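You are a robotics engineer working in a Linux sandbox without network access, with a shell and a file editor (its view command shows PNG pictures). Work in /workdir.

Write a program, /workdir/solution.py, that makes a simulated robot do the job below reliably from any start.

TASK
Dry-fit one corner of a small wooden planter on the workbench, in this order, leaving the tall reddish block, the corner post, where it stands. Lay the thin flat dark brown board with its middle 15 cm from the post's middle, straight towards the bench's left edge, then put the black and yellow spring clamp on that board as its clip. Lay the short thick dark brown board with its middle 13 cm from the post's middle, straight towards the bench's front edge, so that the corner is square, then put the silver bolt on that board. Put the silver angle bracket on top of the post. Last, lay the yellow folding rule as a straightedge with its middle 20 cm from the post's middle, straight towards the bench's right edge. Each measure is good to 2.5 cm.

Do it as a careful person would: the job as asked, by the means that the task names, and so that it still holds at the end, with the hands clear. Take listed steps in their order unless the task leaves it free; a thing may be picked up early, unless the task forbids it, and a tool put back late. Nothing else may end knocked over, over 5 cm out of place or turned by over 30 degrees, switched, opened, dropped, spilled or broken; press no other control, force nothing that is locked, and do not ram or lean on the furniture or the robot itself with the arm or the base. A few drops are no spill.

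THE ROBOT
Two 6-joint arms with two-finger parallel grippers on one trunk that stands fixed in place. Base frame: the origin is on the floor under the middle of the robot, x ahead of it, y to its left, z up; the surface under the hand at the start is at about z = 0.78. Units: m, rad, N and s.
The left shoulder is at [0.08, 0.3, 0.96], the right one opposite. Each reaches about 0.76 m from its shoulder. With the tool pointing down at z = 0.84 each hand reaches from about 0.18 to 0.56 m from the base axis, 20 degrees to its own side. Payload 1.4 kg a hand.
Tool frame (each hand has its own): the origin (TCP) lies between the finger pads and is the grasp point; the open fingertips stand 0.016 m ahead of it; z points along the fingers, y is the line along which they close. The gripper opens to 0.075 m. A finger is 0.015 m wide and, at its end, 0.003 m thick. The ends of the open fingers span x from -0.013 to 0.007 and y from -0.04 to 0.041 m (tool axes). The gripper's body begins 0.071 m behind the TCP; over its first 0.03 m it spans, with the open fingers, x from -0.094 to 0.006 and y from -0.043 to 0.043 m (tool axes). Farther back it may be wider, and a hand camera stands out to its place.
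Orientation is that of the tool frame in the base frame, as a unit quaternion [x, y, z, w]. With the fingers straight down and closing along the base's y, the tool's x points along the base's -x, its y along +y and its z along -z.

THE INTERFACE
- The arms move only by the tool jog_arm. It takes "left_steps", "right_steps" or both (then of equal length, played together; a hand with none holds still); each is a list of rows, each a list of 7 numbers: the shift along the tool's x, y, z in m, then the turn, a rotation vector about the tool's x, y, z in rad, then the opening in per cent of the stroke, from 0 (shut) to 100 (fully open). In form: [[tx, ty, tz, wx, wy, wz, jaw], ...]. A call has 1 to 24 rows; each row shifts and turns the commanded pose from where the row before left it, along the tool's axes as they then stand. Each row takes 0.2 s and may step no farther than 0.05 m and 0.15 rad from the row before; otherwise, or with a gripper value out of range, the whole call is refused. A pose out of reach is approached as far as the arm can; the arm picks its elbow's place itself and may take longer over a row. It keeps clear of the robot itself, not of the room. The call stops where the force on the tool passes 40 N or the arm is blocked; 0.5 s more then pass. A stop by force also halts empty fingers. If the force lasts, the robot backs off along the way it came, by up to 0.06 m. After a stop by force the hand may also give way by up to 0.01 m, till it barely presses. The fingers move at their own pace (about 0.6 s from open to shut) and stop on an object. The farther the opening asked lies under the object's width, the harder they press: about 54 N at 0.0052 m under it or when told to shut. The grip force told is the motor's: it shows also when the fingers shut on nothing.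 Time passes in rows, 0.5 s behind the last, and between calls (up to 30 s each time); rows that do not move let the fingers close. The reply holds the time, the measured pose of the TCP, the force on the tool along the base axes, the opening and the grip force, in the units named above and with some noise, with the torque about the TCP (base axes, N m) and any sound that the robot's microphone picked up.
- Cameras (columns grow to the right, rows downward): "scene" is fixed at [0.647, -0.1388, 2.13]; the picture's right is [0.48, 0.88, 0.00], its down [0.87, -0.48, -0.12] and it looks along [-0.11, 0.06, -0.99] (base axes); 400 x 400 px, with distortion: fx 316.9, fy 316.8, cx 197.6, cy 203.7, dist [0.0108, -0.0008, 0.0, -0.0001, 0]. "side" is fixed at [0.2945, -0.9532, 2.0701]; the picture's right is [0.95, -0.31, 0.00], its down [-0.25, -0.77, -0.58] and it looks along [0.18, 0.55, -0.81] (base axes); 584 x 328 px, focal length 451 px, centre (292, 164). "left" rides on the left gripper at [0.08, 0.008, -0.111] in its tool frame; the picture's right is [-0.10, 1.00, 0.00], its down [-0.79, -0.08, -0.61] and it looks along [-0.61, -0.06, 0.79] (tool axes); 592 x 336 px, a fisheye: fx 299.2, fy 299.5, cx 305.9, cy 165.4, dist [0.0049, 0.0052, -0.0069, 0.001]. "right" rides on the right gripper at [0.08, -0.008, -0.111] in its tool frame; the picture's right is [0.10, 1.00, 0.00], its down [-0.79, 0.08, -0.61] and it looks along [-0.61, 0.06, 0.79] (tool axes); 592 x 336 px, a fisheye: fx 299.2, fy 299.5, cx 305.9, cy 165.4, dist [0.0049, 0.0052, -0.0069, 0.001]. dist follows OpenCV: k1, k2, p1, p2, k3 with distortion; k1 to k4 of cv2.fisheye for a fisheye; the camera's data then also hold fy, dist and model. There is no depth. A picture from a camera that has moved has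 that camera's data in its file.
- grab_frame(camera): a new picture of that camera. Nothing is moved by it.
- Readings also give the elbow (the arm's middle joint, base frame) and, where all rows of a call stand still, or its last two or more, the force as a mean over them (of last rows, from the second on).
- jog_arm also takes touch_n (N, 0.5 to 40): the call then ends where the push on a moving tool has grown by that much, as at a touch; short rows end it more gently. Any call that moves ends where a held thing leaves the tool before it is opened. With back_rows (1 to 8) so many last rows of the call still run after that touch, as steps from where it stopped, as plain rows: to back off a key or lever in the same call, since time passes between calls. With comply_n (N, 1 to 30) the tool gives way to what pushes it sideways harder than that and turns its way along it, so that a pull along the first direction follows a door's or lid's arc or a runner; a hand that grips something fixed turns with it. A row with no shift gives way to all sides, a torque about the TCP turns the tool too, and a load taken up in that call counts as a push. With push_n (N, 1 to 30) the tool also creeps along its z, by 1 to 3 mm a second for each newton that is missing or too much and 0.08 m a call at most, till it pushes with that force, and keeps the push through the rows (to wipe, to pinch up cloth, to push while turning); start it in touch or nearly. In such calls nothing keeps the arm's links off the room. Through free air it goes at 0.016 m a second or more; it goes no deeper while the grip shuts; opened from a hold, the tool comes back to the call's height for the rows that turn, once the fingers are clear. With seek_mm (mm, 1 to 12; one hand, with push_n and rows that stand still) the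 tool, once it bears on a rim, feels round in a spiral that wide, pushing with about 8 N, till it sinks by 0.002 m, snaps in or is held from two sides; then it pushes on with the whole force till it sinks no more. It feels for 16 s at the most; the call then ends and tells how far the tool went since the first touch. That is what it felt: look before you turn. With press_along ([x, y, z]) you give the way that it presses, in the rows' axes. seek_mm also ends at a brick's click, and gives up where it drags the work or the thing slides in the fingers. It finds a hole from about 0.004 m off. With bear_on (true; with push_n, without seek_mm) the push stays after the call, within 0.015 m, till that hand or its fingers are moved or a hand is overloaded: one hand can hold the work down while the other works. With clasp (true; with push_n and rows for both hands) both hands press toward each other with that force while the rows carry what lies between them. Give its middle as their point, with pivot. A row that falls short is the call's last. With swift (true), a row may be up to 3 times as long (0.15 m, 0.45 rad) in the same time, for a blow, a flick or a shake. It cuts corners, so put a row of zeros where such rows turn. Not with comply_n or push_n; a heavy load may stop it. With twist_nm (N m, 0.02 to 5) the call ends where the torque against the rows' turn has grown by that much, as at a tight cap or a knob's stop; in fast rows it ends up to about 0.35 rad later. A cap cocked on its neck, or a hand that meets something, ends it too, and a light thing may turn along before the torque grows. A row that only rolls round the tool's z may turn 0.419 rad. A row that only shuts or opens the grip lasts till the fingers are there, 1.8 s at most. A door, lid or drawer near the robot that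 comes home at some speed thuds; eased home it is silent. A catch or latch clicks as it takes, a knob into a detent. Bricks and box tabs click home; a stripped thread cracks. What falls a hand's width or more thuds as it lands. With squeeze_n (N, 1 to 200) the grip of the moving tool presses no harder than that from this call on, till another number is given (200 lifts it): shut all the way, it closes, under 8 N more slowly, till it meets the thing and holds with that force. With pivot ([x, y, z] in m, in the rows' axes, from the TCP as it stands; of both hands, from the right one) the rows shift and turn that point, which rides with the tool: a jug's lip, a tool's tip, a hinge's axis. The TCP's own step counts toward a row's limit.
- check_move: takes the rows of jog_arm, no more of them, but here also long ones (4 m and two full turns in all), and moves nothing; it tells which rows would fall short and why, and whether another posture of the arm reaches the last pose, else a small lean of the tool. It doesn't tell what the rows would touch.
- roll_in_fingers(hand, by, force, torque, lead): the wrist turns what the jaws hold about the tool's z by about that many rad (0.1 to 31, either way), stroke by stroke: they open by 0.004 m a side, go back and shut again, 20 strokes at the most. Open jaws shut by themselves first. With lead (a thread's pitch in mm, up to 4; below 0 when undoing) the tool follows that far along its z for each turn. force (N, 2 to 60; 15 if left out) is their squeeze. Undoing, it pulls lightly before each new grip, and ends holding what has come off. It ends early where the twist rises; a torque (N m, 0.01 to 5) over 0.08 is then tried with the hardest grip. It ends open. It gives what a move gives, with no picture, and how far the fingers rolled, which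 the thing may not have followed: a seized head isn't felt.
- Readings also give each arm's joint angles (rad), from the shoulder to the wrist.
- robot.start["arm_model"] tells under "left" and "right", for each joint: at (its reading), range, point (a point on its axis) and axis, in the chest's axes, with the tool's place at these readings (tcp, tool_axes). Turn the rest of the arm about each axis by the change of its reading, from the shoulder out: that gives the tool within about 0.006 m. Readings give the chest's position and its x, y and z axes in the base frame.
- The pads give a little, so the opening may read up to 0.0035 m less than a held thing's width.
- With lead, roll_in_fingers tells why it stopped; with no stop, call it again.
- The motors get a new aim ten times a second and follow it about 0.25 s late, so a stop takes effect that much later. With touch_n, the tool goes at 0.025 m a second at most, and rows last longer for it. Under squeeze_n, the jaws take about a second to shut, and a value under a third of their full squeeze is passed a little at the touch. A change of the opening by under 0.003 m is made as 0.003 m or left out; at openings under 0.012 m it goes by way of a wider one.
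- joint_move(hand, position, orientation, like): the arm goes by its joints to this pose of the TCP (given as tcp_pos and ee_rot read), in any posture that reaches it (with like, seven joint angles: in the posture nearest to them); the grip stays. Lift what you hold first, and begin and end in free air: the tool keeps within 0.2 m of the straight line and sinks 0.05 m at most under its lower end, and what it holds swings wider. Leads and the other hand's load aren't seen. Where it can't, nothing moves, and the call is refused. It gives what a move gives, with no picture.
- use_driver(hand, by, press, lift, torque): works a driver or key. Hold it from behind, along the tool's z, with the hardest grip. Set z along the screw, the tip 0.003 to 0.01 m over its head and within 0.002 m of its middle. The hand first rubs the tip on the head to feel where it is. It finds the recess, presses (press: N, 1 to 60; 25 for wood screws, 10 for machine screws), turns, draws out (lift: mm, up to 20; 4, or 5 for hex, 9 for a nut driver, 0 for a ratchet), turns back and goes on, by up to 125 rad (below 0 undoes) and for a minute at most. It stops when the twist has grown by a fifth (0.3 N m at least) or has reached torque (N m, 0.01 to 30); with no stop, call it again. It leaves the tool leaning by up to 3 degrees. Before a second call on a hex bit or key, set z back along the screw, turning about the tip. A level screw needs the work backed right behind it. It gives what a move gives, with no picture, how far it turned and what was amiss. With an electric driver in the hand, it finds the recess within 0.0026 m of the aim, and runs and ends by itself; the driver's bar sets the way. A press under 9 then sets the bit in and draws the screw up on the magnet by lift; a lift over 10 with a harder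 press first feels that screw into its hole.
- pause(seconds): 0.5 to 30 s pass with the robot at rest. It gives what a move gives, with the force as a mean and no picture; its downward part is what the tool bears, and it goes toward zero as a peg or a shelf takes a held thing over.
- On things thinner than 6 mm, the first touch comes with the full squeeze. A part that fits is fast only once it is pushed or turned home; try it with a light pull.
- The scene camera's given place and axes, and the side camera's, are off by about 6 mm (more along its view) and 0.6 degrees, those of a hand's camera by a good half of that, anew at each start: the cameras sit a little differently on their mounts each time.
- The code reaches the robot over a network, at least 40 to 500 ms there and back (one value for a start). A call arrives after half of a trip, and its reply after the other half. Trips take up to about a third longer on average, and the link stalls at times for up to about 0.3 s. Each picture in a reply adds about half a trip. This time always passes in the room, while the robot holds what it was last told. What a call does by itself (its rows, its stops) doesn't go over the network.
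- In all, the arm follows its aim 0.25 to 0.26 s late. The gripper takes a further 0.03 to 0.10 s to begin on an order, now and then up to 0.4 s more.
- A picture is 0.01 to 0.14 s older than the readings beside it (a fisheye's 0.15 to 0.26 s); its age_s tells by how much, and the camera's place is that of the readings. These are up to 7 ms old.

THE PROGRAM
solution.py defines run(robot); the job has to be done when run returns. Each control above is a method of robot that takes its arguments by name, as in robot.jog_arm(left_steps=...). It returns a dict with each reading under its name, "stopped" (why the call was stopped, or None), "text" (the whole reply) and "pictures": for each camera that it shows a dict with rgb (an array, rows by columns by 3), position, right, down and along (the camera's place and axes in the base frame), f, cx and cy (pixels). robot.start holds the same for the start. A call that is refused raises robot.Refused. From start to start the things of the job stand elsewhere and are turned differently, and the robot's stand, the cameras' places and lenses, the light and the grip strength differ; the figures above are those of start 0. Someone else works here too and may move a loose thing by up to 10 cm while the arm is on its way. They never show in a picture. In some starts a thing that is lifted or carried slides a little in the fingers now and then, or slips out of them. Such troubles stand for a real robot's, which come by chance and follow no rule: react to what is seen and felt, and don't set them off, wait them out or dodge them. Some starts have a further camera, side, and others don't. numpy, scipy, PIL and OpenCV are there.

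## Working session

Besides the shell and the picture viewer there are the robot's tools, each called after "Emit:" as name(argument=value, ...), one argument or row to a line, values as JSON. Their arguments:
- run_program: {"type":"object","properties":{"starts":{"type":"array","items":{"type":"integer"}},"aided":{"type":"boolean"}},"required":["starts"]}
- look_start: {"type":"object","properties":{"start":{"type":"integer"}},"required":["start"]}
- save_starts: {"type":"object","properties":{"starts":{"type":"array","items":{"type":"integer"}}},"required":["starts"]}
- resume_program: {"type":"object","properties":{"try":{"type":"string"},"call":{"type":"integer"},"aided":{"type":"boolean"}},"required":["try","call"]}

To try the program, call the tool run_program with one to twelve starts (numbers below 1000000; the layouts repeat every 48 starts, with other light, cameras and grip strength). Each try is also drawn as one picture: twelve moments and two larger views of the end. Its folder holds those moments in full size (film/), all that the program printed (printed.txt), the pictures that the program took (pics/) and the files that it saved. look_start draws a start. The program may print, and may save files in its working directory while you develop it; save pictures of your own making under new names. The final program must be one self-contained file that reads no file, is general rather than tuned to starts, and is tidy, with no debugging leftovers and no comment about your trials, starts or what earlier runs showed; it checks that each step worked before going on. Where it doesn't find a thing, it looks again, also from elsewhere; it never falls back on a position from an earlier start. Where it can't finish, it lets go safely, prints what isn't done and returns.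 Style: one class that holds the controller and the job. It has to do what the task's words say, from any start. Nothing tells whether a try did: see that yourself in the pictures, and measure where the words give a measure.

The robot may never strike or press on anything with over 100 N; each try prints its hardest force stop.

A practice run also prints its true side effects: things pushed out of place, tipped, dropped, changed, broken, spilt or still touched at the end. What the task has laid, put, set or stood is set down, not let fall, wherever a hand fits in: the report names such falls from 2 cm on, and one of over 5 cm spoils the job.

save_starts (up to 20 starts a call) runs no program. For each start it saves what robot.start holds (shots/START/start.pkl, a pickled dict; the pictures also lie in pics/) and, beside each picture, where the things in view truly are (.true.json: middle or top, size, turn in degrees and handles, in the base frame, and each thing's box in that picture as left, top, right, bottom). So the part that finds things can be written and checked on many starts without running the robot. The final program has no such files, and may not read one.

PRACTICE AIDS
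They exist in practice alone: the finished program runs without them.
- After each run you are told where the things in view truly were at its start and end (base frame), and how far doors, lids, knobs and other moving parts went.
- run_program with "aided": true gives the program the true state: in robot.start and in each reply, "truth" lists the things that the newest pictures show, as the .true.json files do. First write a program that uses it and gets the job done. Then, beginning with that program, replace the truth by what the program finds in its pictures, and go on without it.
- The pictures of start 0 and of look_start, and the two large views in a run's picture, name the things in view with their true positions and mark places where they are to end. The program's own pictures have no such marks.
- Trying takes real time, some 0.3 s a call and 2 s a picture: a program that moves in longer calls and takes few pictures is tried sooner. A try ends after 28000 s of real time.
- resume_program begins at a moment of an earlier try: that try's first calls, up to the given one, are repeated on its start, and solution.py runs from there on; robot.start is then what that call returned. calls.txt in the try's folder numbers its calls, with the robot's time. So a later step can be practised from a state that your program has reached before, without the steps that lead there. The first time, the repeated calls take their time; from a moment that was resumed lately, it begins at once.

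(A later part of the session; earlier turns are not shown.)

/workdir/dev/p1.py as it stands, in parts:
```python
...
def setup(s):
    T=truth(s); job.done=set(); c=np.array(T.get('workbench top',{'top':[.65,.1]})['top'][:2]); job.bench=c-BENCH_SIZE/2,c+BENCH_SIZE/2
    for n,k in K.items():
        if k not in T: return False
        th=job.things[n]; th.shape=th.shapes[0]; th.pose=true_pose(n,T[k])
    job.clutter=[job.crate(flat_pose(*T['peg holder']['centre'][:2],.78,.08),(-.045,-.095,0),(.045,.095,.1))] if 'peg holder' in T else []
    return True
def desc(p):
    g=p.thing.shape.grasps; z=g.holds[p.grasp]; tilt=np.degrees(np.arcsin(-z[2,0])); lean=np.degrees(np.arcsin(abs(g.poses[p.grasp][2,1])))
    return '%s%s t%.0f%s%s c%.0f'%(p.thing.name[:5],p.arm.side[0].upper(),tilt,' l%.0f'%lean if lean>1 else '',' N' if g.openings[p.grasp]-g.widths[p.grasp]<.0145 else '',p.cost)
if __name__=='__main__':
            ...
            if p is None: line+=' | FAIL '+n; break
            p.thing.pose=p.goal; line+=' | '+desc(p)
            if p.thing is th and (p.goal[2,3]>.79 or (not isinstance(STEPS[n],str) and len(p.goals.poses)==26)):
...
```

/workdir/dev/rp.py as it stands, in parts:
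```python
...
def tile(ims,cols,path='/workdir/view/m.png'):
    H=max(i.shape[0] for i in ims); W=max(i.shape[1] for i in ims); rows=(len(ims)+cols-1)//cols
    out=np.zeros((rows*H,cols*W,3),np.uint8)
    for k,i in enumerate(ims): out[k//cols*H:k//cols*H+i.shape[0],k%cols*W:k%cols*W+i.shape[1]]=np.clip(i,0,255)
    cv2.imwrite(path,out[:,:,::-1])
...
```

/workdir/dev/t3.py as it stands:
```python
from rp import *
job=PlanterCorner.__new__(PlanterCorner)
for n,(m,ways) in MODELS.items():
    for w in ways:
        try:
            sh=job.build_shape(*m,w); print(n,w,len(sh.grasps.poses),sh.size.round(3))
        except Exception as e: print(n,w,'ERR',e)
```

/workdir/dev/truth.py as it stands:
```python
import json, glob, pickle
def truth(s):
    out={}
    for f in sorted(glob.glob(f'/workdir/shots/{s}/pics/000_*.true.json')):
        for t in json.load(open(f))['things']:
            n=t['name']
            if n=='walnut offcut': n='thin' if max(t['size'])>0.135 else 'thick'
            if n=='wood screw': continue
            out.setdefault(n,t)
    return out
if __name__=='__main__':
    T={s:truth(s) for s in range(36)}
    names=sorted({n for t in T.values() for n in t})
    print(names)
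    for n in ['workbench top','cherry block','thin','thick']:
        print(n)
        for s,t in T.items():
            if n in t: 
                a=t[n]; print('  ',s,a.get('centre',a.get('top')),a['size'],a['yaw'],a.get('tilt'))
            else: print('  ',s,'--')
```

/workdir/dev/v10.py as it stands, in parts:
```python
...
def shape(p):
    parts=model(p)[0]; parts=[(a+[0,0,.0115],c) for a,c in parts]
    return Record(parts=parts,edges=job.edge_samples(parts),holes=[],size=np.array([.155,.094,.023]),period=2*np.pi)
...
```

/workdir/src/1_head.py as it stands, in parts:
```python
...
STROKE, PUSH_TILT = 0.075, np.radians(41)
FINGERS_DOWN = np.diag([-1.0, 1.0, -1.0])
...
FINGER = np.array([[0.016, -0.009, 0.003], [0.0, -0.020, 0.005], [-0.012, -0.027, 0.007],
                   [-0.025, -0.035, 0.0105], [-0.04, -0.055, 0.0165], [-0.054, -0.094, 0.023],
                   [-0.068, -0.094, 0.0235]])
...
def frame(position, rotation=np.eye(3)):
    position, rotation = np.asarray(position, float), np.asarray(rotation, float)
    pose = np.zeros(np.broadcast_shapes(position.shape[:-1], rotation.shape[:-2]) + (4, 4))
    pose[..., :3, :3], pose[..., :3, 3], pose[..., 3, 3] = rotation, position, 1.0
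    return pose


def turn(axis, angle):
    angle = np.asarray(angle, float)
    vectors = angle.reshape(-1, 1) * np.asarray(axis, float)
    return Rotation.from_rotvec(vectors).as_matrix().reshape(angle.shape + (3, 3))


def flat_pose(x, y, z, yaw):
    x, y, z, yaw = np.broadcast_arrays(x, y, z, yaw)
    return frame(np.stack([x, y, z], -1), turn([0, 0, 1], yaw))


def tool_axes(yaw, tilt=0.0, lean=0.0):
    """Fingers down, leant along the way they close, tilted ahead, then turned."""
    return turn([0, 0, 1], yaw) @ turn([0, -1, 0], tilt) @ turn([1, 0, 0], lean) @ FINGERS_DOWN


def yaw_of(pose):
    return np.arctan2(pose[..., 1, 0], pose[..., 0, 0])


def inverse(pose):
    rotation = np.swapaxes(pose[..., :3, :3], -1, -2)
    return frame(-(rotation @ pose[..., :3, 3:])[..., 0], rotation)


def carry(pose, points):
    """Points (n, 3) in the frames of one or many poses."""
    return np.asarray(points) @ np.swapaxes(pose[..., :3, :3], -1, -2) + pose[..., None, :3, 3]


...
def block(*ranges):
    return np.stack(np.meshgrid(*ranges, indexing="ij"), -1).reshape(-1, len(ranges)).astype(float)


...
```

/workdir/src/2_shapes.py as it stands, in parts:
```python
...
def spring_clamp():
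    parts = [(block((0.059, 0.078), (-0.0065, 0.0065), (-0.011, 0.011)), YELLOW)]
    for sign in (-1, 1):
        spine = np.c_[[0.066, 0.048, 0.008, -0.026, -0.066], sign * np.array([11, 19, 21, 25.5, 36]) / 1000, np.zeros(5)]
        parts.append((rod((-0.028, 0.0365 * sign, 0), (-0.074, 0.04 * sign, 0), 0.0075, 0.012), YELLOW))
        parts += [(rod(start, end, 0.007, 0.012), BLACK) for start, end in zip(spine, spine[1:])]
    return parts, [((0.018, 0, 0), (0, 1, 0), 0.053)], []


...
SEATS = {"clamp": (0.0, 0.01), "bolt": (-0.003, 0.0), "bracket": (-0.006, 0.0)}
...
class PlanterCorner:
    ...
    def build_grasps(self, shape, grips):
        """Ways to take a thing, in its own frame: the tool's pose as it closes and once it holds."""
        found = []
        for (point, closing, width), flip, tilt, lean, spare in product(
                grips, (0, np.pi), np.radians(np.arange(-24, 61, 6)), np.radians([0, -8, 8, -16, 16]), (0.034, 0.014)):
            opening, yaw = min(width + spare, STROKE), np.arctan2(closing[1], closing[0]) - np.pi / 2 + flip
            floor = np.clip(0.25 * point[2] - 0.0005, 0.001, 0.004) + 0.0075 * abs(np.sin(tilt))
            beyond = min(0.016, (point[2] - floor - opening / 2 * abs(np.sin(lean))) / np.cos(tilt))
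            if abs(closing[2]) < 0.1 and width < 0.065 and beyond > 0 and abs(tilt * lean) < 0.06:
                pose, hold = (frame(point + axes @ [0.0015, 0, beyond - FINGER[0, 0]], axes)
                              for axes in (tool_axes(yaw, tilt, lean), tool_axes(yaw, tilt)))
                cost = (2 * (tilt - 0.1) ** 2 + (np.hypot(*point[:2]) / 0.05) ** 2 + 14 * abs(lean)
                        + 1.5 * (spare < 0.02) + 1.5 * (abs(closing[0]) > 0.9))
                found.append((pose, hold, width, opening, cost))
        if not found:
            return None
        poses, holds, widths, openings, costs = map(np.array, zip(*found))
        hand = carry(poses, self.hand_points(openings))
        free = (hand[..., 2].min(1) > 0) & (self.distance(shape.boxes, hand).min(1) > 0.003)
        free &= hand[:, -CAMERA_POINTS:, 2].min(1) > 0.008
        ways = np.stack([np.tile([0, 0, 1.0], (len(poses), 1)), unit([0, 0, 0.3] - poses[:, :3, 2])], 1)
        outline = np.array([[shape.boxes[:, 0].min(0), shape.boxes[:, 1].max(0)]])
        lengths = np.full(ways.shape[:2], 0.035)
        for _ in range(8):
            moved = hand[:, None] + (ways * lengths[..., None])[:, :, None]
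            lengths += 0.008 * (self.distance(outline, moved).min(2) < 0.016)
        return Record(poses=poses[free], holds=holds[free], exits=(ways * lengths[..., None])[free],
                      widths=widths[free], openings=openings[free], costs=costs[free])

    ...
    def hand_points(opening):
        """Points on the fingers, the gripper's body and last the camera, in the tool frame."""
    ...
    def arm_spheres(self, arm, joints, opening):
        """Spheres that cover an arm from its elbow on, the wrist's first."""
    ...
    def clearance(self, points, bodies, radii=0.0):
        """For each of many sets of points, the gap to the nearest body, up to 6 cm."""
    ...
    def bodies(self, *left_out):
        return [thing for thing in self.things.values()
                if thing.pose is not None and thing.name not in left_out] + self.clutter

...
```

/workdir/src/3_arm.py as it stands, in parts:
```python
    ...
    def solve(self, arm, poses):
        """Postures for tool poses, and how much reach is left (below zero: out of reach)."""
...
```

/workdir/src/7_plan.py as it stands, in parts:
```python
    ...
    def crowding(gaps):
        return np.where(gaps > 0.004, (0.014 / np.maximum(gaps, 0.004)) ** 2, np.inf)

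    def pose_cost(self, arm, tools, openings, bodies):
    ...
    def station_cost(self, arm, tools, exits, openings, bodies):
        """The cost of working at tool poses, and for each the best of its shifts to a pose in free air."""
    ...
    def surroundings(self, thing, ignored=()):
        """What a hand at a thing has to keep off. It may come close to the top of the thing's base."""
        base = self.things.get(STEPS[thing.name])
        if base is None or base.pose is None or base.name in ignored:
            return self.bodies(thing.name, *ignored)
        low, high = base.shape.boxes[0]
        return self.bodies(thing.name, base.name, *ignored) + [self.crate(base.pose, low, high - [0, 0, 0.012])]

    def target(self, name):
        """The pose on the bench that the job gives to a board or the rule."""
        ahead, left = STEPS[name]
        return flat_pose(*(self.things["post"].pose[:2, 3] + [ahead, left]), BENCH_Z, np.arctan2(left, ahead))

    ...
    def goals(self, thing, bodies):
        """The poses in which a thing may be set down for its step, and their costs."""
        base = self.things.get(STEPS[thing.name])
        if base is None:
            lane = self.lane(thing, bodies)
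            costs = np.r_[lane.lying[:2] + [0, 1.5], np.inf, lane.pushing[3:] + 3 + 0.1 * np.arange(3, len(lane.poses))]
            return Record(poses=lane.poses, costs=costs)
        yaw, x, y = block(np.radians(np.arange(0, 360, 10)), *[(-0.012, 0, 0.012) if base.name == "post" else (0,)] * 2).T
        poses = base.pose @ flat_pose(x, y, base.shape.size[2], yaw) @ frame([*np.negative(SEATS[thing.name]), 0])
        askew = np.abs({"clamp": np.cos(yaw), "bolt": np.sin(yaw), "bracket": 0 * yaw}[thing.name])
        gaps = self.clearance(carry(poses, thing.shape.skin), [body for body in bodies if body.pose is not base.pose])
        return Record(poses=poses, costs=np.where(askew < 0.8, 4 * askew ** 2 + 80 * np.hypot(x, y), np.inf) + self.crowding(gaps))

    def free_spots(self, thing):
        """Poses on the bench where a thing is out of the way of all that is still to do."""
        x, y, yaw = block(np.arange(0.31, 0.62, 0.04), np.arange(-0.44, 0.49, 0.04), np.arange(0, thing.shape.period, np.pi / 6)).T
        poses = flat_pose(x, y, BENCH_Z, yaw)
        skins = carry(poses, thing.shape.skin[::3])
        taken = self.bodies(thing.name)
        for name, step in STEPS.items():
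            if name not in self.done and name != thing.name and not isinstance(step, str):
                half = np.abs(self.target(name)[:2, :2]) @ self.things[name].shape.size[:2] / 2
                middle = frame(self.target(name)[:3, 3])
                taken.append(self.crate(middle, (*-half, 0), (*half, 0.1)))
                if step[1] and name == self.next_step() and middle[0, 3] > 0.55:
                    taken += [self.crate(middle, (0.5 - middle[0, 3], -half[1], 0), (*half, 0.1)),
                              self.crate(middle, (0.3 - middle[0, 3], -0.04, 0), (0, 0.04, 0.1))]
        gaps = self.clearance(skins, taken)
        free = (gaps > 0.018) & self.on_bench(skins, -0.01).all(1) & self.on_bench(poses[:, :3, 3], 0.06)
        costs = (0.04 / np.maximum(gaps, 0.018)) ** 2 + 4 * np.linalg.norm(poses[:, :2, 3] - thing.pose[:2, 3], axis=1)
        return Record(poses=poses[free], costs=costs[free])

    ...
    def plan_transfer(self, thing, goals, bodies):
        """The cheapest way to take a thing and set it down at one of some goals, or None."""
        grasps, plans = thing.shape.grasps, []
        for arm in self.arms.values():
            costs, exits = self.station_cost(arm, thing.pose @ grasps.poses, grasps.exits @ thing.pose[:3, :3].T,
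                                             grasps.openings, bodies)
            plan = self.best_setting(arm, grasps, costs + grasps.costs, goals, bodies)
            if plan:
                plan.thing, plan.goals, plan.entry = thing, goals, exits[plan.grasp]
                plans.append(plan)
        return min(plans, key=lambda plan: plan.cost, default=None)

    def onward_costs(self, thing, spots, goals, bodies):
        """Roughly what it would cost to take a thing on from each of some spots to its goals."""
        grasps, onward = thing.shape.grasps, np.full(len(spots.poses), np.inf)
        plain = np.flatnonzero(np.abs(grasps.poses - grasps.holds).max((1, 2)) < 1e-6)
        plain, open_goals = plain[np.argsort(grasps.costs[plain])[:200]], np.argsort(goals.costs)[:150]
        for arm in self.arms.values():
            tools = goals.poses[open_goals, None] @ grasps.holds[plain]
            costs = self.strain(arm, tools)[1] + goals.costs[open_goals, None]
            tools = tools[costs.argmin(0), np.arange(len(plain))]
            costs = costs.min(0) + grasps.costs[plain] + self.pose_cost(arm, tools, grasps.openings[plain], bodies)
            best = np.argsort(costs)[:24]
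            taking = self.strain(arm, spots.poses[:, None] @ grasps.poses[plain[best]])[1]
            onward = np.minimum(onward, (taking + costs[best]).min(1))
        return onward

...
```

View /workdir/view/m.png

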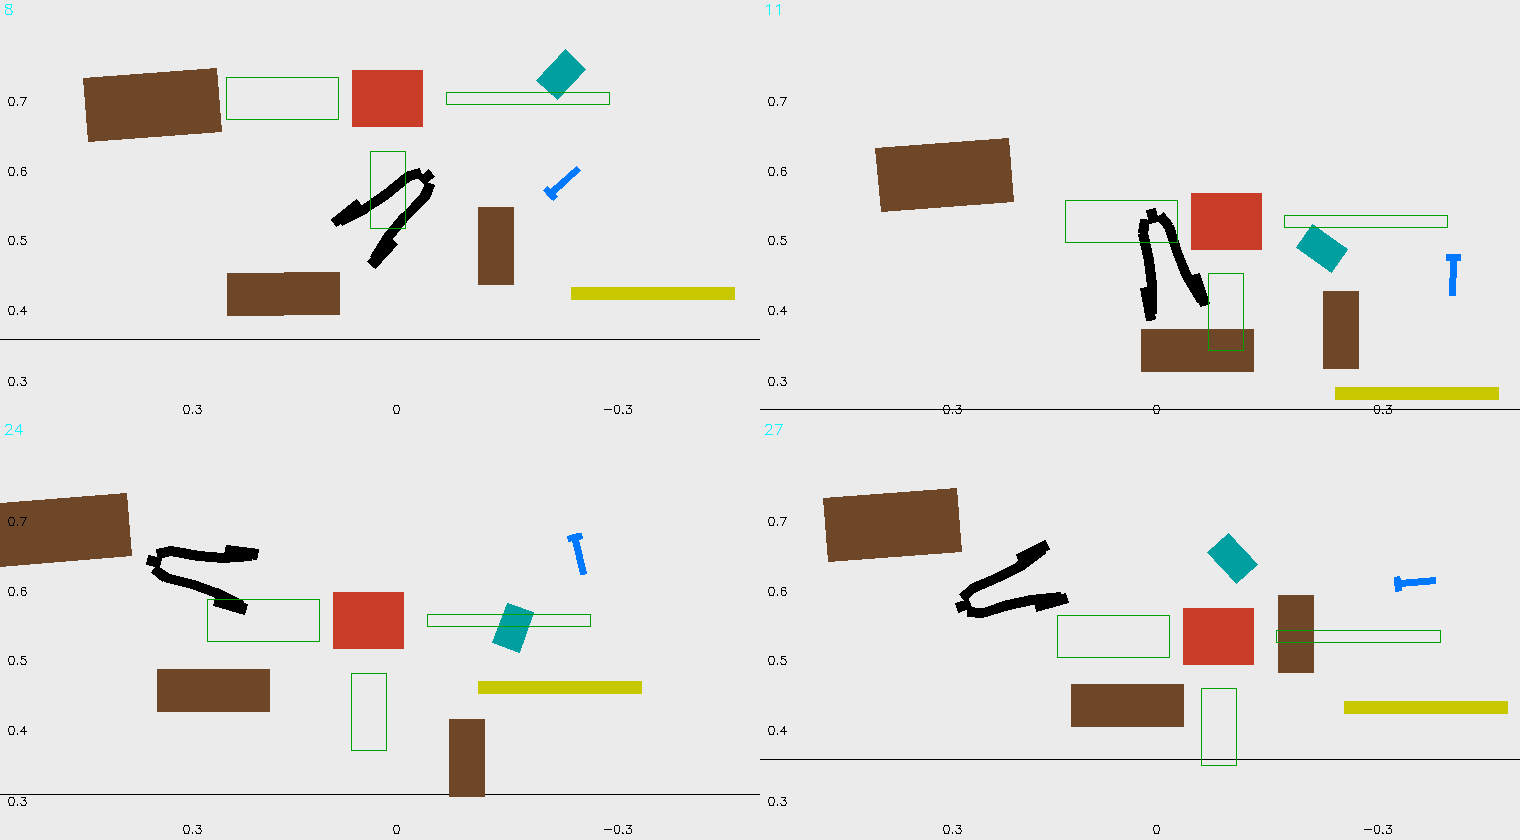

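```bash
cd /workdir; python - <<'E'
p='src/2_shapes.py'; s=open(p).read()
s=s.replace("""    return parts, [((0.018, 0, 0), (0, 1, 0), 0.053)], []
""","""    return parts, [((0.018, 0, 0), (0, 1, 0), 0.053)] + [
        ((-0.045, 0.0355 * sign, 0), (0.14 * sign, 0.99, 0), 0.019) for sign in (-1, 1)], []
""")
old=s[s.index("        found = []\n        for (point, closing, width), flip"):s.index("        if not found:")]
new='''        found, corners = [], np.vstack([part for part, _ in shape.parts])
        slants = [(0, 0)] + [pair for size in (-0.3, -0.15, 0.15, 0.3) for pair in ((size, 0), (0, 2 * size))]
        for (point, closing, width), flip, tilt, (lean, skew), spare in product(
                grips, (0, np.pi), np.radians(np.arange(-24, 61, 6)), slants, (0.034, 0.014)):
            opening = min(width + spare + 0.02 * abs(skew), STROKE)
            yaw = np.arctan2(closing[1], closing[0]) - np.pi / 2 + flip
            floor = np.clip(0.25 * point[2] - 0.0005, 0.001, 0.004) + 0.0075 * abs(np.sin(tilt))
            beyond = min(0.016, (point[2] - floor - opening / 2 * abs(np.sin(lean))) / np.cos(tilt))
            swings = skew and (width > 0.0195 or abs(skew) * np.abs(corners - point)[:, :2].max() > 0.045)
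            if abs(closing[2]) < 0.1 and width < 0.065 and beyond > 0 and abs(tilt * lean) < 0.065 and not swings:
                pose, hold = (frame(point + axes @ [0.0015, 0, beyond - FINGER[0, 0]], axes)
                              for axes in (tool_axes(yaw + skew, tilt, lean), tool_axes(yaw, tilt)))
                cost = (2 * (tilt - 0.1) ** 2 + (np.hypot(*point[:2]) / 0.045) ** 2 + 14 * abs(lean) + 8 * abs(skew)
                        + 1.5 * (spare < 0.02) + 1.5 * (abs(closing[0]) > 0.9))
                found.append((pose, hold, width, opening, cost))
'''
s=s.replace(old,new)
open(p,'w').write(s)
p='src/7_plan.py'; s=open(p).read()
s=s.replace("""        grasps, plans = thing.shape.grasps, []
""","""        grasps, plans = thing.shape.grasps, []
        swung = carry(thing.pose @ grasps.poses @ inverse(grasps.holds), thing.shape.skin[::3])
        knocking = 20 * (self.clearance(swung, bodies) < min(self.clearance(carry(thing.pose, thing.shape.skin)[None], bodies)[0], 0.005) - 0.001)
""").replace("costs + grasps.costs, goals, bodies)\n            if plan:","costs + grasps.costs + knocking, goals, bodies)\n            if plan:")
open(p,'w').write(s)
p='dev/p1.py'; s=open(p).read()
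s=s.replace("""    return '%s%s t%.0f%s%s c%.0f'%(p.thing.name[:5],p.arm.side[0].upper(),tilt,""","""    sk=np.degrees((yaw_of(g.poses[p.grasp]@frame([0,0,0],turn([0,0,1],np.pi/2)))-yaw_of(z@frame([0,0,0],turn([0,0,1],np.pi/2)))+np.pi)%(2*np.pi)-np.pi)
    return '%s%s w%.0f%s t%.0f%s%s c%.0f'%(p.thing.name[:5],p.arm.side[0].upper(),g.widths[p.grasp]*1e3,' s%.0f'%sk if abs(sk)>9 else '',tilt,""")
open(p,'w').write(s)
E
cd dev; export OMP_NUM_THREADS=1; python t3.py;  timeout 550 python p1.py 0 8 11 24 27 17 5 23
```

```text
post (0, 0, 0) ERR 'NoneType' object has no attribute 'poses'
thin board (0, 0, 0) 972 [0.16 0.06 0.02]
thin board (1.5707963267948966, 0, 0) 1232 [0.16 0.02 0.06]
thick board (0, 0, 0) 1272 [0.11 0.05 0.04]
thick board (1.5707963267948966, 0, 0) 1120 [0.11 0.04 0.05]
rule (0, 0, 0) 1744 [0.233 0.017 0.034]
rule (1.5707963267948966, 0, 0) 972 [0.233 0.034 0.017]
clamp (0, 0, 0) 312 [0.153 0.094 0.022]
bracket (0, 0, 0) 596 [0.06 0.04 0.06]
bracket (1.5707963267948966, 0, 0) 518 [0.06 0.06 0.04]
bracket (0, 2.356194490192345, 0) 286 [0.085 0.04  0.045]
bolt (0, 0, 0) 302 [0.058 0.02  0.017]
2.6812267303466797 [[-2.58, 3.02], [-1.54, 2.06], [0.03, 3.05], [-1.54, 1.54], [0.03, 3.11], [-2.06, 2.06]]
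 0 post 0.64 0.02: | thin L w60 t-12 c11 push7 | clampL w53 t36 c3 | thickR w50 t12 c3 ASIDE | thickL w50 t30 c2 | boltR w10 t30 c3 | brackR w40 t48 N c15 ASIDE | brackL w40 t48 c3 | ruleR w17 t-0 c6 push10 2s
 8 post 0.71 0.01: | clampL w53 t36 c5 ASIDE | thin L w60 t-6 c8 push16 | clampL w19 t42 c4 | thickR w50 t12 c4 ASIDE | thickL w50 t42 c2 | boltR w10 t36 c3 | FAIL bracket | FAIL rule 3s
11 post 0.53 -0.11: | clampR w19 t30 c5 ASIDE | thin L w60 t-0 c6 | clampL w53 t18 c2 | thickR w50 t6 c4 ASIDE | thickR w50 t18 c2 | boltR w10 t12 c2 | brackR w40 t30 c2 | ruleR w17 t-0 c1 3s
24 post 0.56 0.03: | clampL w19 t12 l8 c7 ASIDE | thin L w60 t-12 c3 | clampL w53 t24 c2 | thickR w50 t12 c3 ASIDE | thickL w50 t24 c1 | boltR w10 t36 c3 | brackR w40 t42 c3 | ruleR w17 t-12 c2 3s
27 post 0.54 -0.10: | thin L w60 t-12 l8 c9 | clampL w53 t36 c4 | thickR w50 t12 l8 c9 ASIDE | thickL w50 t42 c3 | boltR w58 t30 c4 | FAIL bracket | ruleR w17 t-0 c2 1s
17 post 0.46 0.01: | clampL w53 t6 c3 ASIDE | thin L w60 t-12 c2 | clampL w53 t12 c2 | thickR w50 t-18 c6 | boltR w10 t30 c3 | brackR w3 s17 t-18 c14 | ruleR w17 t6 c1 3s
 5 post 0.57 -0.01: | thin L w60 t-12 c6 | clampL w53 t24 c2 | thickR w50 t36 c5 ASIDE | thickL w50 t24 c1 | boltR w10 t30 c2 | brackR w40 t48 c10 | ruleR w17 t-12 c3 1s
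23 post 0.54 0.00: | clampL w19 t18 c4 ASIDE | thin L w60 t-6 c2 | clampL w53 t24 c2 | thickR w50 t12 c3 ASIDE | thickL w50 t24 c1 | boltR w10 t18 c2 | brackR w40 t42 c3 | ruleR w17 t-6 c2 3s
```

```bash
cd /workdir/dev; cat > p3.py <<'E'
from p1 import *
for s in (8,27,0):
    setup(s)
    for n in ('thin board','thick board'): job.things[n].pose=job.target(n); job.done.add(n)
    job.things['clamp'].pose=job.things['bolt'].pose=None
    th=job.things['bracket']; print(s,th.pose[:3,3],np.degrees(yaw_of(th.pose))); g=th.shape.grasps; B=job.surroundings(th)
    for arm in job.arms.values():
        T=th.pose@g.poses; q,reach=job.solve(arm,T); pc=job.pose_cost(arm,T,g.openings,B)
        sc,_=job.station_cost(arm,T,g.exits@th.pose[:3,:3].T,g.openings,B)
        print(arm.side,(reach>.004).sum(),np.isfinite(pc).sum(),np.isfinite(sc).sum())
        for k in np.argsort(-reach)[:6]:
            pts,r=job.arm_spheres(arm,q[k:k+1],g.openings[k:k+1])
            print('   w%.0f reach %.3f tilt %.0f yaw %.0f'%(g.widths[k]*1e3,reach[k],np.degrees(np.arccos(-T[k,2,2])),np.degrees(np.arctan2(T[k,1,2],T[k,0,2]))),q[k].round(2),{b.name:round(job.clearance(pts,[b],r)[0],3) for b in B if job.clearance(pts,[b],r)[0]<.02})
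E
python p3.py
```

```text
8 [ 0.743 -0.242  0.78 ] -43.0
left 0 0 0
   w40 reach -0.139 tilt 54 yaw -43 [ 0.66  1.52  0.24  0.44  1.49 -0.06] {'thick board': np.float64(0.005)}
   w40 reach -0.139 tilt 54 yaw -43 [ 0.66  1.52  0.24  0.44  1.49 -0.06] {'thick board': np.float64(0.005)}
   w40 reach -0.151 tilt 48 yaw -43 [ 0.66  1.52  0.24  0.54  1.5  -0.06] {'thick board': np.float64(0.006)}
   w40 reach -0.151 tilt 48 yaw -43 [ 0.66  1.52  0.24  0.54  1.5  -0.06] {'thick board': np.float64(0.006)}
   w40 reach -0.159 tilt 48 yaw -43 [ 0.66  1.5   0.24  0.57  1.5  -0.06] {'thick board': np.float64(0.007)}
   w40 reach -0.159 tilt 48 yaw -43 [ 0.66  1.5   0.24  0.57  1.5  -0.06] {'thick board': np.float64(0.007)}
right 6 6 6
   w3 reach 0.037 tilt 54 yaw 13 [ 0.1   1.12  1.    0.08  1.47 -0.07] {}
   w3 reach 0.024 tilt 54 yaw 30 [ 0.04  1.19  0.86  0.21  1.19 -0.3 ] {}
   w3 reach 0.024 tilt 54 yaw 30 [ 0.04  1.19  0.86  0.21  1.19 -0.3 ] {}
   w3 reach 0.016 tilt 48 yaw 13 [ 0.1   1.22  0.74  0.35  1.48 -0.08] {}
   w3 reach 0.005 tilt 48 yaw 30 [ 0.05  1.32  0.51  0.52  1.23 -0.33] {}
   w3 reach 0.005 tilt 48 yaw 30 [ 0.05  1.32  0.51  0.52  1.23 -0.33] {}
27 [ 0.652 -0.115  0.78 ] 43.0
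left 0 0 0
   w3 reach -0.015 tilt 54 yaw -30 [0.67 1.5  0.24 0.47 1.69 0.09] {'thin board': np.float64(0.011), 'thick board': np.float64(0.011), 'obstacle': np.float64(-0.026)}
   w3 reach -0.015 tilt 54 yaw -30 [0.67 1.5  0.24 0.47 1.69 0.09] {'thin board': np.float64(0.011), 'thick board': np.float64(0.011), 'obstacle': np.float64(-0.026)}
   w3 reach -0.016 tilt 54 yaw -47 [ 0.62  1.5   0.24  0.47  1.41 -0.12] {'thin board': np.float64(0.0), 'obstacle': np.float64(-0.035)}
   w3 reach -0.016 tilt 54 yaw -47 [ 0.62  1.5   0.24  0.47  1.41 -0.12] {'thin board': np.float64(0.0), 'obstacle': np.float64(-0.035)}
   w3 reach -0.028 tilt 54 yaw -13 [0.72 1.49 0.24 0.53 1.97 0.31] {'thick board': np.float64(-0.002), 'obstacle': np.float64(-0.028)}
   w3 reach -0.031 tilt 54 yaw -64 [ 0.57  1.49  0.24  0.54  1.13 -0.35] {'thin board': np.float64(-0.001), 'obstacle': np.float64(-0.037)}
right 42 0 0
   w40 reach 0.091 tilt 54 yaw 43 [ 0.18  0.9   1.45 -0.06  1.12 -0.36] {'obstacle': np.float64(-0.014)}
   w40 reach 0.091 tilt 54 yaw 43 [ 0.18  0.9   1.45 -0.06  1.12 -0.36] {'obstacle': np.float64(-0.022)}
   w3 reach 0.088 tilt 54 yaw -13 [ 0.39  0.89  1.43 -0.02  2.05  0.39] {'thick board': np.float64(0.001), 'obstacle': np.float64(-0.025)}
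   w40 reach 0.080 tilt 48 yaw 43 [ 0.19  0.94  1.37  0.08  1.16 -0.4 ] {'obstacle': np.float64(-0.021)}
   w40 reach 0.080 tilt 48 yaw 43 [ 0.19  0.94  1.37  0.08  1.16 -0.4 ] {'obstacle': np.float64(-0.014)}
   w40 reach 0.072 tilt 48 yaw 43 [ 0.2   0.93  1.31  0.14  1.17 -0.39] {'obstacle': np.float64(-0.024)}
0 [ 0.62  -0.084  0.78 ] -123.00000000000001
left 8 0 0
   w3 reach 0.025 tilt 54 yaw -33 [ 0.56  1.19  0.87  0.14  1.55 -0.01] {'thick board': np.float64(-0.009), 'obstacle': np.float64(-0.023)}
   w3 reach 0.025 tilt 54 yaw -33 [ 0.56  1.19  0.87  0.14  1.55 -0.01] {'thick board': np.float64(-0.009), 'obstacle': np.float64(-0.017)}
   w3 reach 0.019 tilt 54 yaw -16 [0.61 1.23 0.78 0.22 1.84 0.2 ] {'thick board': np.float64(-0.004), 'obstacle': np.float64(-0.01)}
   w3 reach 0.019 tilt 54 yaw -16 [0.61 1.23 0.78 0.22 1.84 0.2 ] {'thick board': np.float64(-0.004), 'obstacle': np.float64(-0.017)}
   w3 reach 0.017 tilt 54 yaw -50 [ 0.5   1.24  0.76  0.24  1.27 -0.23] {'thick board': np.float64(-0.009), 'obstacle': np.float64(-0.034)}
   w3 reach 0.017 tilt 54 yaw -50 [ 0.5   1.24  0.76  0.24  1.27 -0.23] {'thick board': np.float64(-0.009), 'obstacle': np.float64(-0.028)}
right 20 1 1
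   w3 reach 0.069 tilt 54 yaw 1 [ 0.47  0.97  1.29 -0.01  1.93  0.27] {'obstacle': np.float64(-0.01)}
   w40 reach 0.051 tilt 54 yaw 57 [ 0.28  1.05  1.14  0.15  1.01 -0.47] {'obstacle': np.float64(-0.005)}
   w40 reach 0.051 tilt 54 yaw 57 [ 0.28  1.05  1.14  0.15  1.01 -0.47] {'obstacle': np.float64(0.0)}
   w3 reach 0.049 tilt 48 yaw 1 [0.46 1.02 1.12 0.21 1.89 0.3 ] {'obstacle': np.float64(-0.01)}
   w3 reach 0.043 tilt 54 yaw -16 [0.52 1.07 1.06 0.24 2.19 0.54] {'thick board': np.float64(-0.004), 'obstacle': np.float64(-0.01)}
   w3 reach 0.043 tilt 54 yaw -16 [0.52 1.07 1.06 0.24 2.19 0.54] {'thick board': np.float64(-0.004), 'obstacle': np.float64(-0.017)}
```

```bash
cd /workdir/dev; cat > p4.py <<'E'
from p1 import *
rng=np.random.default_rng(0)
for s in (27,0):
    setup(s)
    for n in ('thin board','thick board'): job.things[n].pose=job.target(n); job.done.add(n)
    job.things['clamp'].pose=job.things['bolt'].pose=None
    th=job.things['bracket']; B=job.bodies('bracket'); N=60000
    yaw,tilt,lean=rng.uniform(-2,2,N),rng.uniform(-.3,1.2,N),rng.uniform(-.7,.7,N)
    A=turn([0,0,1],yaw)@turn([0,-1,0],tilt)@turn([1,0,0],lean)@FINGERS_DOWN
    for name,pt,way,op in (('pinch',(-.0285,0,.048),(1,0,0),.03),('edge',(-.0285,0,.045),(0,1,0),.056),('edge base',(0.0,0,.008),(0,1,0),.056)):
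      for arm in job.arms.values():
        P=carry(th.pose,[pt])[0]; T=frame(P-A[:,:,2]*.004,A)
        ang=np.degrees(np.arccos(np.abs(A[:,:,1]@(th.pose[:3,:3]@way))))
        q,reach=job.solve(arm,T); ok=np.flatnonzero((reach>.004)&(ang<(55 if name=='pinch' else 35)))
        if not len(ok): continue
        pts,r=job.arm_spheres(arm,q[ok],np.full(len(ok),op)); gap=np.minimum(job.clearance(pts,B,r),(pts[...,2]-r).min(1)-.78+.005)
        print(s,name,arm.side,len(ok),(gap>.005).sum())
        good=np.flatnonzero(gap>.006)
        for k in good[np.argsort(ang[ok][good])[:4]]: i=ok[k]; print('    ang %.0f yaw %.0f tilt %.0f lean %.0f reach %.3f gap %.3f'%(ang[i],*np.degrees([yaw[i],tilt[i],lean[i]]),reach[i],gap[k]))
E
python p4.py
```

```text
27 pinch left 1903 0
27 pinch right 10251 251
    ang 24 yaw -60 tilt 3 lean 20 reach 0.005 gap 0.007
    ang 25 yaw -50 tilt 0 lean 25 reach 0.005 gap 0.007
    ang 27 yaw -56 tilt -3 lean 25 reach 0.008 gap 0.011
    ang 27 yaw -55 tilt -2 lean 25 reach 0.012 gap 0.009
27 edge right 7431 59
    ang 26 yaw 34 tilt 55 lean 33 reach 0.027 gap 0.006
    ang 26 yaw 36 tilt 54 lean 31 reach 0.021 gap 0.007
    ang 26 yaw 37 tilt 57 lean 30 reach 0.029 gap 0.006
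    ang 26 yaw 35 tilt 53 lean 32 reach 0.020 gap 0.007
27 edge base right 6554 0
0 pinch left 5707 20
    ang 32 yaw -32 tilt 57 lean 31 reach 0.007 gap 0.006
    ang 33 yaw -33 tilt 56 lean 33 reach 0.004 gap 0.007
    ang 34 yaw -28 tilt 58 lean 30 reach 0.004 gap 0.007
    ang 34 yaw -25 tilt 61 lean 27 reach 0.013 gap 0.006
0 pinch right 7513 2044
    ang 25 yaw -43 tilt 15 lean 26 reach 0.007 gap 0.007
    ang 25 yaw -34 tilt 18 lean 25 reach 0.004 gap 0.008
    ang 25 yaw -41 tilt 18 lean 27 reach 0.013 gap 0.006
    ang 26 yaw -43 tilt 16 lean 27 reach 0.012 gap 0.007
0 edge left 4 0
0 edge right 5681 984
    ang 11 yaw 68 tilt 64 lean 0 reach 0.051 gap 0.006
    ang 12 yaw 62 tilt 62 lean 7 reach 0.040 gap 0.006
    ang 12 yaw 72 tilt 61 lean -4 reach 0.049 gap 0.006
    ang 12 yaw 66 tilt 57 lean 4 reach 0.029 gap 0.006
0 edge base right 7021 0
```

```bash
cd /workdir; python - <<'E'
p='src/2_shapes.py'; s=open(p).read()
old=s[s.index("        found, corners = [], np.vstack"):s.index("        hand = carry(poses, self.hand_points(openings))")]
new='''        index, flip, tilt, lean, skew, spare = block(
            range(len(grips)), (0, np.pi), np.radians(np.arange(-24, 61, 6)), np.arange(-4, 5) * 0.15,
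            np.arange(-2, 3) * 0.3, (0.034, 0.014)).T
        points, closing, widths = (np.array(column)[index.astype(int)] for column in zip(*grips))
        openings = np.minimum(widths + spare + 0.02 * np.hypot(skew, lean), STROKE)
        floor = np.clip(0.25 * points[:, 2] - 0.0005, 0.001, 0.004) + 0.0075 * np.abs(np.sin(tilt))
        beyond = np.minimum(0.016, (points[:, 2] - floor - openings / 2 * np.abs(np.sin(lean))) / np.cos(tilt))
        swing = np.abs(skew) * (shape.size[0] / 2 + np.abs(points[:, 0]))
        aligns = (np.abs(lean) < 0.31) & (np.abs(tilt * lean) < 0.065) & (skew * lean == 0)
        aligns &= swing <= 0.045 * (widths < 0.0195)
        aligns |= (widths < 0.005) & (np.hypot(lean, skew) < 0.7)
        costs = (2 * (tilt - 0.1) ** 2 + (np.hypot(*points.T[:2]) / 0.045) ** 2 + 14 * np.abs(lean) + 8 * np.abs(skew)
                 + 1.5 * (spare < 0.02) + 1.5 * (np.abs(closing[:, 0]) > 0.9))
        yaw = np.arctan2(closing[:, 1], closing[:, 0]) - np.pi / 2 + flip
        poses, holds = (frame(points, axes) @ frame(np.c_[0 * yaw + 0.0015, 0 * yaw, beyond - FINGER[0, 0]])
                        for axes in (tool_axes(yaw + skew, tilt, lean), tool_axes(yaw, tilt)))
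        fit = aligns & (np.abs(closing[:, 2]) < 0.1) & (widths < 0.065) & (beyond > 0)
        poses, holds, widths, openings, costs = (values[fit] for values in (poses, holds, widths, openings, costs))
'''
s=s.replace(old,new)
open(p,'w').write(s)
p='src/7_plan.py'; s=open(p).read()
old=s[s.index("        yaw, x, y = block(np.radians(np.arange(0, 360, 10))"):s.index("    def free_spots")]
new='''        places = [(0, 0, 0)]
        if base.name == "post":
            places = [*block((-0.012, 0, 0.012), (-0.012, 0, 0.012), (0,)), *block((-0.012,), (-0.012, 0.012), (0.14, 0.28))]
        x, y, tip = np.repeat(places, 36, 0).T
        yaw = np.tile(np.radians(np.arange(0, 360, 10)), len(places))
        seats = flat_pose(0, 0, 0, yaw + yaw_of(base.pose)) @ frame([*np.negative(SEATS[thing.name]), 0])
        poses = frame(base.pose[:3, 3] + np.c_[x, y, 0 * x], turn([0, -1, 0], tip)) @ seats
        poses[:, 2, 3] += base.pose[2, 3] + base.shape.size[2] - carry(poses, thing.shape.skin)[..., 2].min(1)
        askew = np.abs({"clamp": np.cos(yaw), "bolt": np.sin(yaw), "bracket": 0 * yaw}[thing.name])
        gaps = self.clearance(carry(poses, thing.shape.skin), [body for body in bodies if body.pose is not base.pose])
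        costs = np.where(askew < 0.8, 4 * askew ** 2 + 80 * np.hypot(x, y) + 20 * tip, np.inf)
        return Record(poses=poses, costs=costs + self.crowding(gaps))

'''
s=s.replace(old,new)
s=s.replace("np.argsort(goals.costs)[:150]","np.argsort(goals.costs)[:500]")
open(p,'w').write(s)
p='dev/p1.py'; s=open(p).read()
s=s.replace("line+=' | '+desc(p)","line+=' | '+desc(p)+(' TIP' if p.goal[2,2]<.999 else '')")
open(p,'w').write(s)
E
cd dev; export OMP_NUM_THREADS=1; python t3.py;  timeout 550 python p1.py 0 8 11 24 27 17 5 23
```

```text
post (0, 0, 0) 0 [0.1  0.08 0.13]
thin board (0, 0, 0) 972 [0.16 0.06 0.02]
thin board (1.5707963267948966, 0, 0) 1236 [0.16 0.02 0.06]
thick board (0, 0, 0) 1476 [0.11 0.05 0.04]
thick board (1.5707963267948966, 0, 0) 1440 [0.11 0.04 0.05]
rule (0, 0, 0) 1816 [0.233 0.017 0.034]
rule (1.5707963267948966, 0, 0) 972 [0.233 0.034 0.017]
clamp (0, 0, 0) 296 [0.153 0.094 0.022]
bracket (0, 0, 0) 1800 [0.06 0.04 0.06]
bracket (1.5707963267948966, 0, 0) 2244 [0.06 0.06 0.04]
bracket (0, 2.356194490192345, 0) 328 [0.085 0.04  0.045]
bolt (0, 0, 0) 288 [0.058 0.02  0.017]
2.013263702392578 [[-2.58, 3.02], [-1.54, 2.06], [0.03, 3.05], [-1.54, 1.54], [0.03, 3.11], [-2.06, 2.06]]
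 0 post 0.64 0.02: | thin L w60 t-12 c11 push7 | clampL w53 t36 c3 | thickR w50 t12 c3 ASIDE | thickL w50 t30 c2 | boltR w10 t30 c3 | brackR w40 t48 N c15 TIP | ruleR w17 t-0 c6 push10 2s
 8 post 0.71 0.01: | clampL w53 t36 c5 ASIDE | thin L w60 t-6 c8 push16 | clampL w19 t42 c4 | thickR w50 t12 c4 ASIDE | thickL w50 t42 c2 | boltR w10 t36 c3 | brackR w3 t54 l5 c13 TIP | ruleR w17 t-0 c7 push17 3s
11 post 0.53 -0.11: | clampR w19 t30 c5 ASIDE | thin L w60 t-0 c6 | clampL w53 t18 c2 | thickR w50 t6 c4 ASIDE | thickR w50 t18 c2 | boltR w10 t12 c2 | brackR w40 t30 c2 | ruleR w17 t-0 c1 3s
24 post 0.56 0.03: | clampL w19 t12 l8 c7 ASIDE | thin L w60 t-12 c3 | clampL w53 t24 c2 | thickR w50 t12 c3 ASIDE | thickL w50 t24 c1 | boltR w10 t36 c3 | brackR w40 t42 c3 | ruleR w17 t-12 c2 3s
27 post 0.54 -0.10: | thin L w60 t-12 l8 c9 | clampL w53 t36 c4 | thickR w50 t12 l8 c9 ASIDE | thickL w50 t42 c3 | boltR w58 t30 c4 | brackR w3 s-28 t-24 l23 c19 | ruleR w17 t-0 c2 1s
17 post 0.46 0.01: | clampL w53 t6 c3 ASIDE | thin L w60 t-12 c2 | clampL w53 t12 c2 | thickR w50 t-18 c6 | boltR w10 t30 c3 | brackR w3 s17 t-6 c14 TIP | ruleR w17 t6 c1 3s
 5 post 0.57 -0.01: | thin L w60 t-12 c6 | clampL w53 t24 c2 | thickR w50 t36 c5 ASIDE | thickL w50 t24 c1 | boltR w10 t30 c2 | brackR w40 t48 c10 | ruleR w17 t-12 c3 1s
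23 post 0.54 0.00: | clampL w19 t18 c4 ASIDE | thin L w60 t-6 c2 | clampL w53 t24 c2 | thickR w50 t12 c3 ASIDE | thickL w50 t24 c1 | boltR w10 t18 c2 | brackR w40 t42 c3 | ruleR w17 t-6 c2 3s
```

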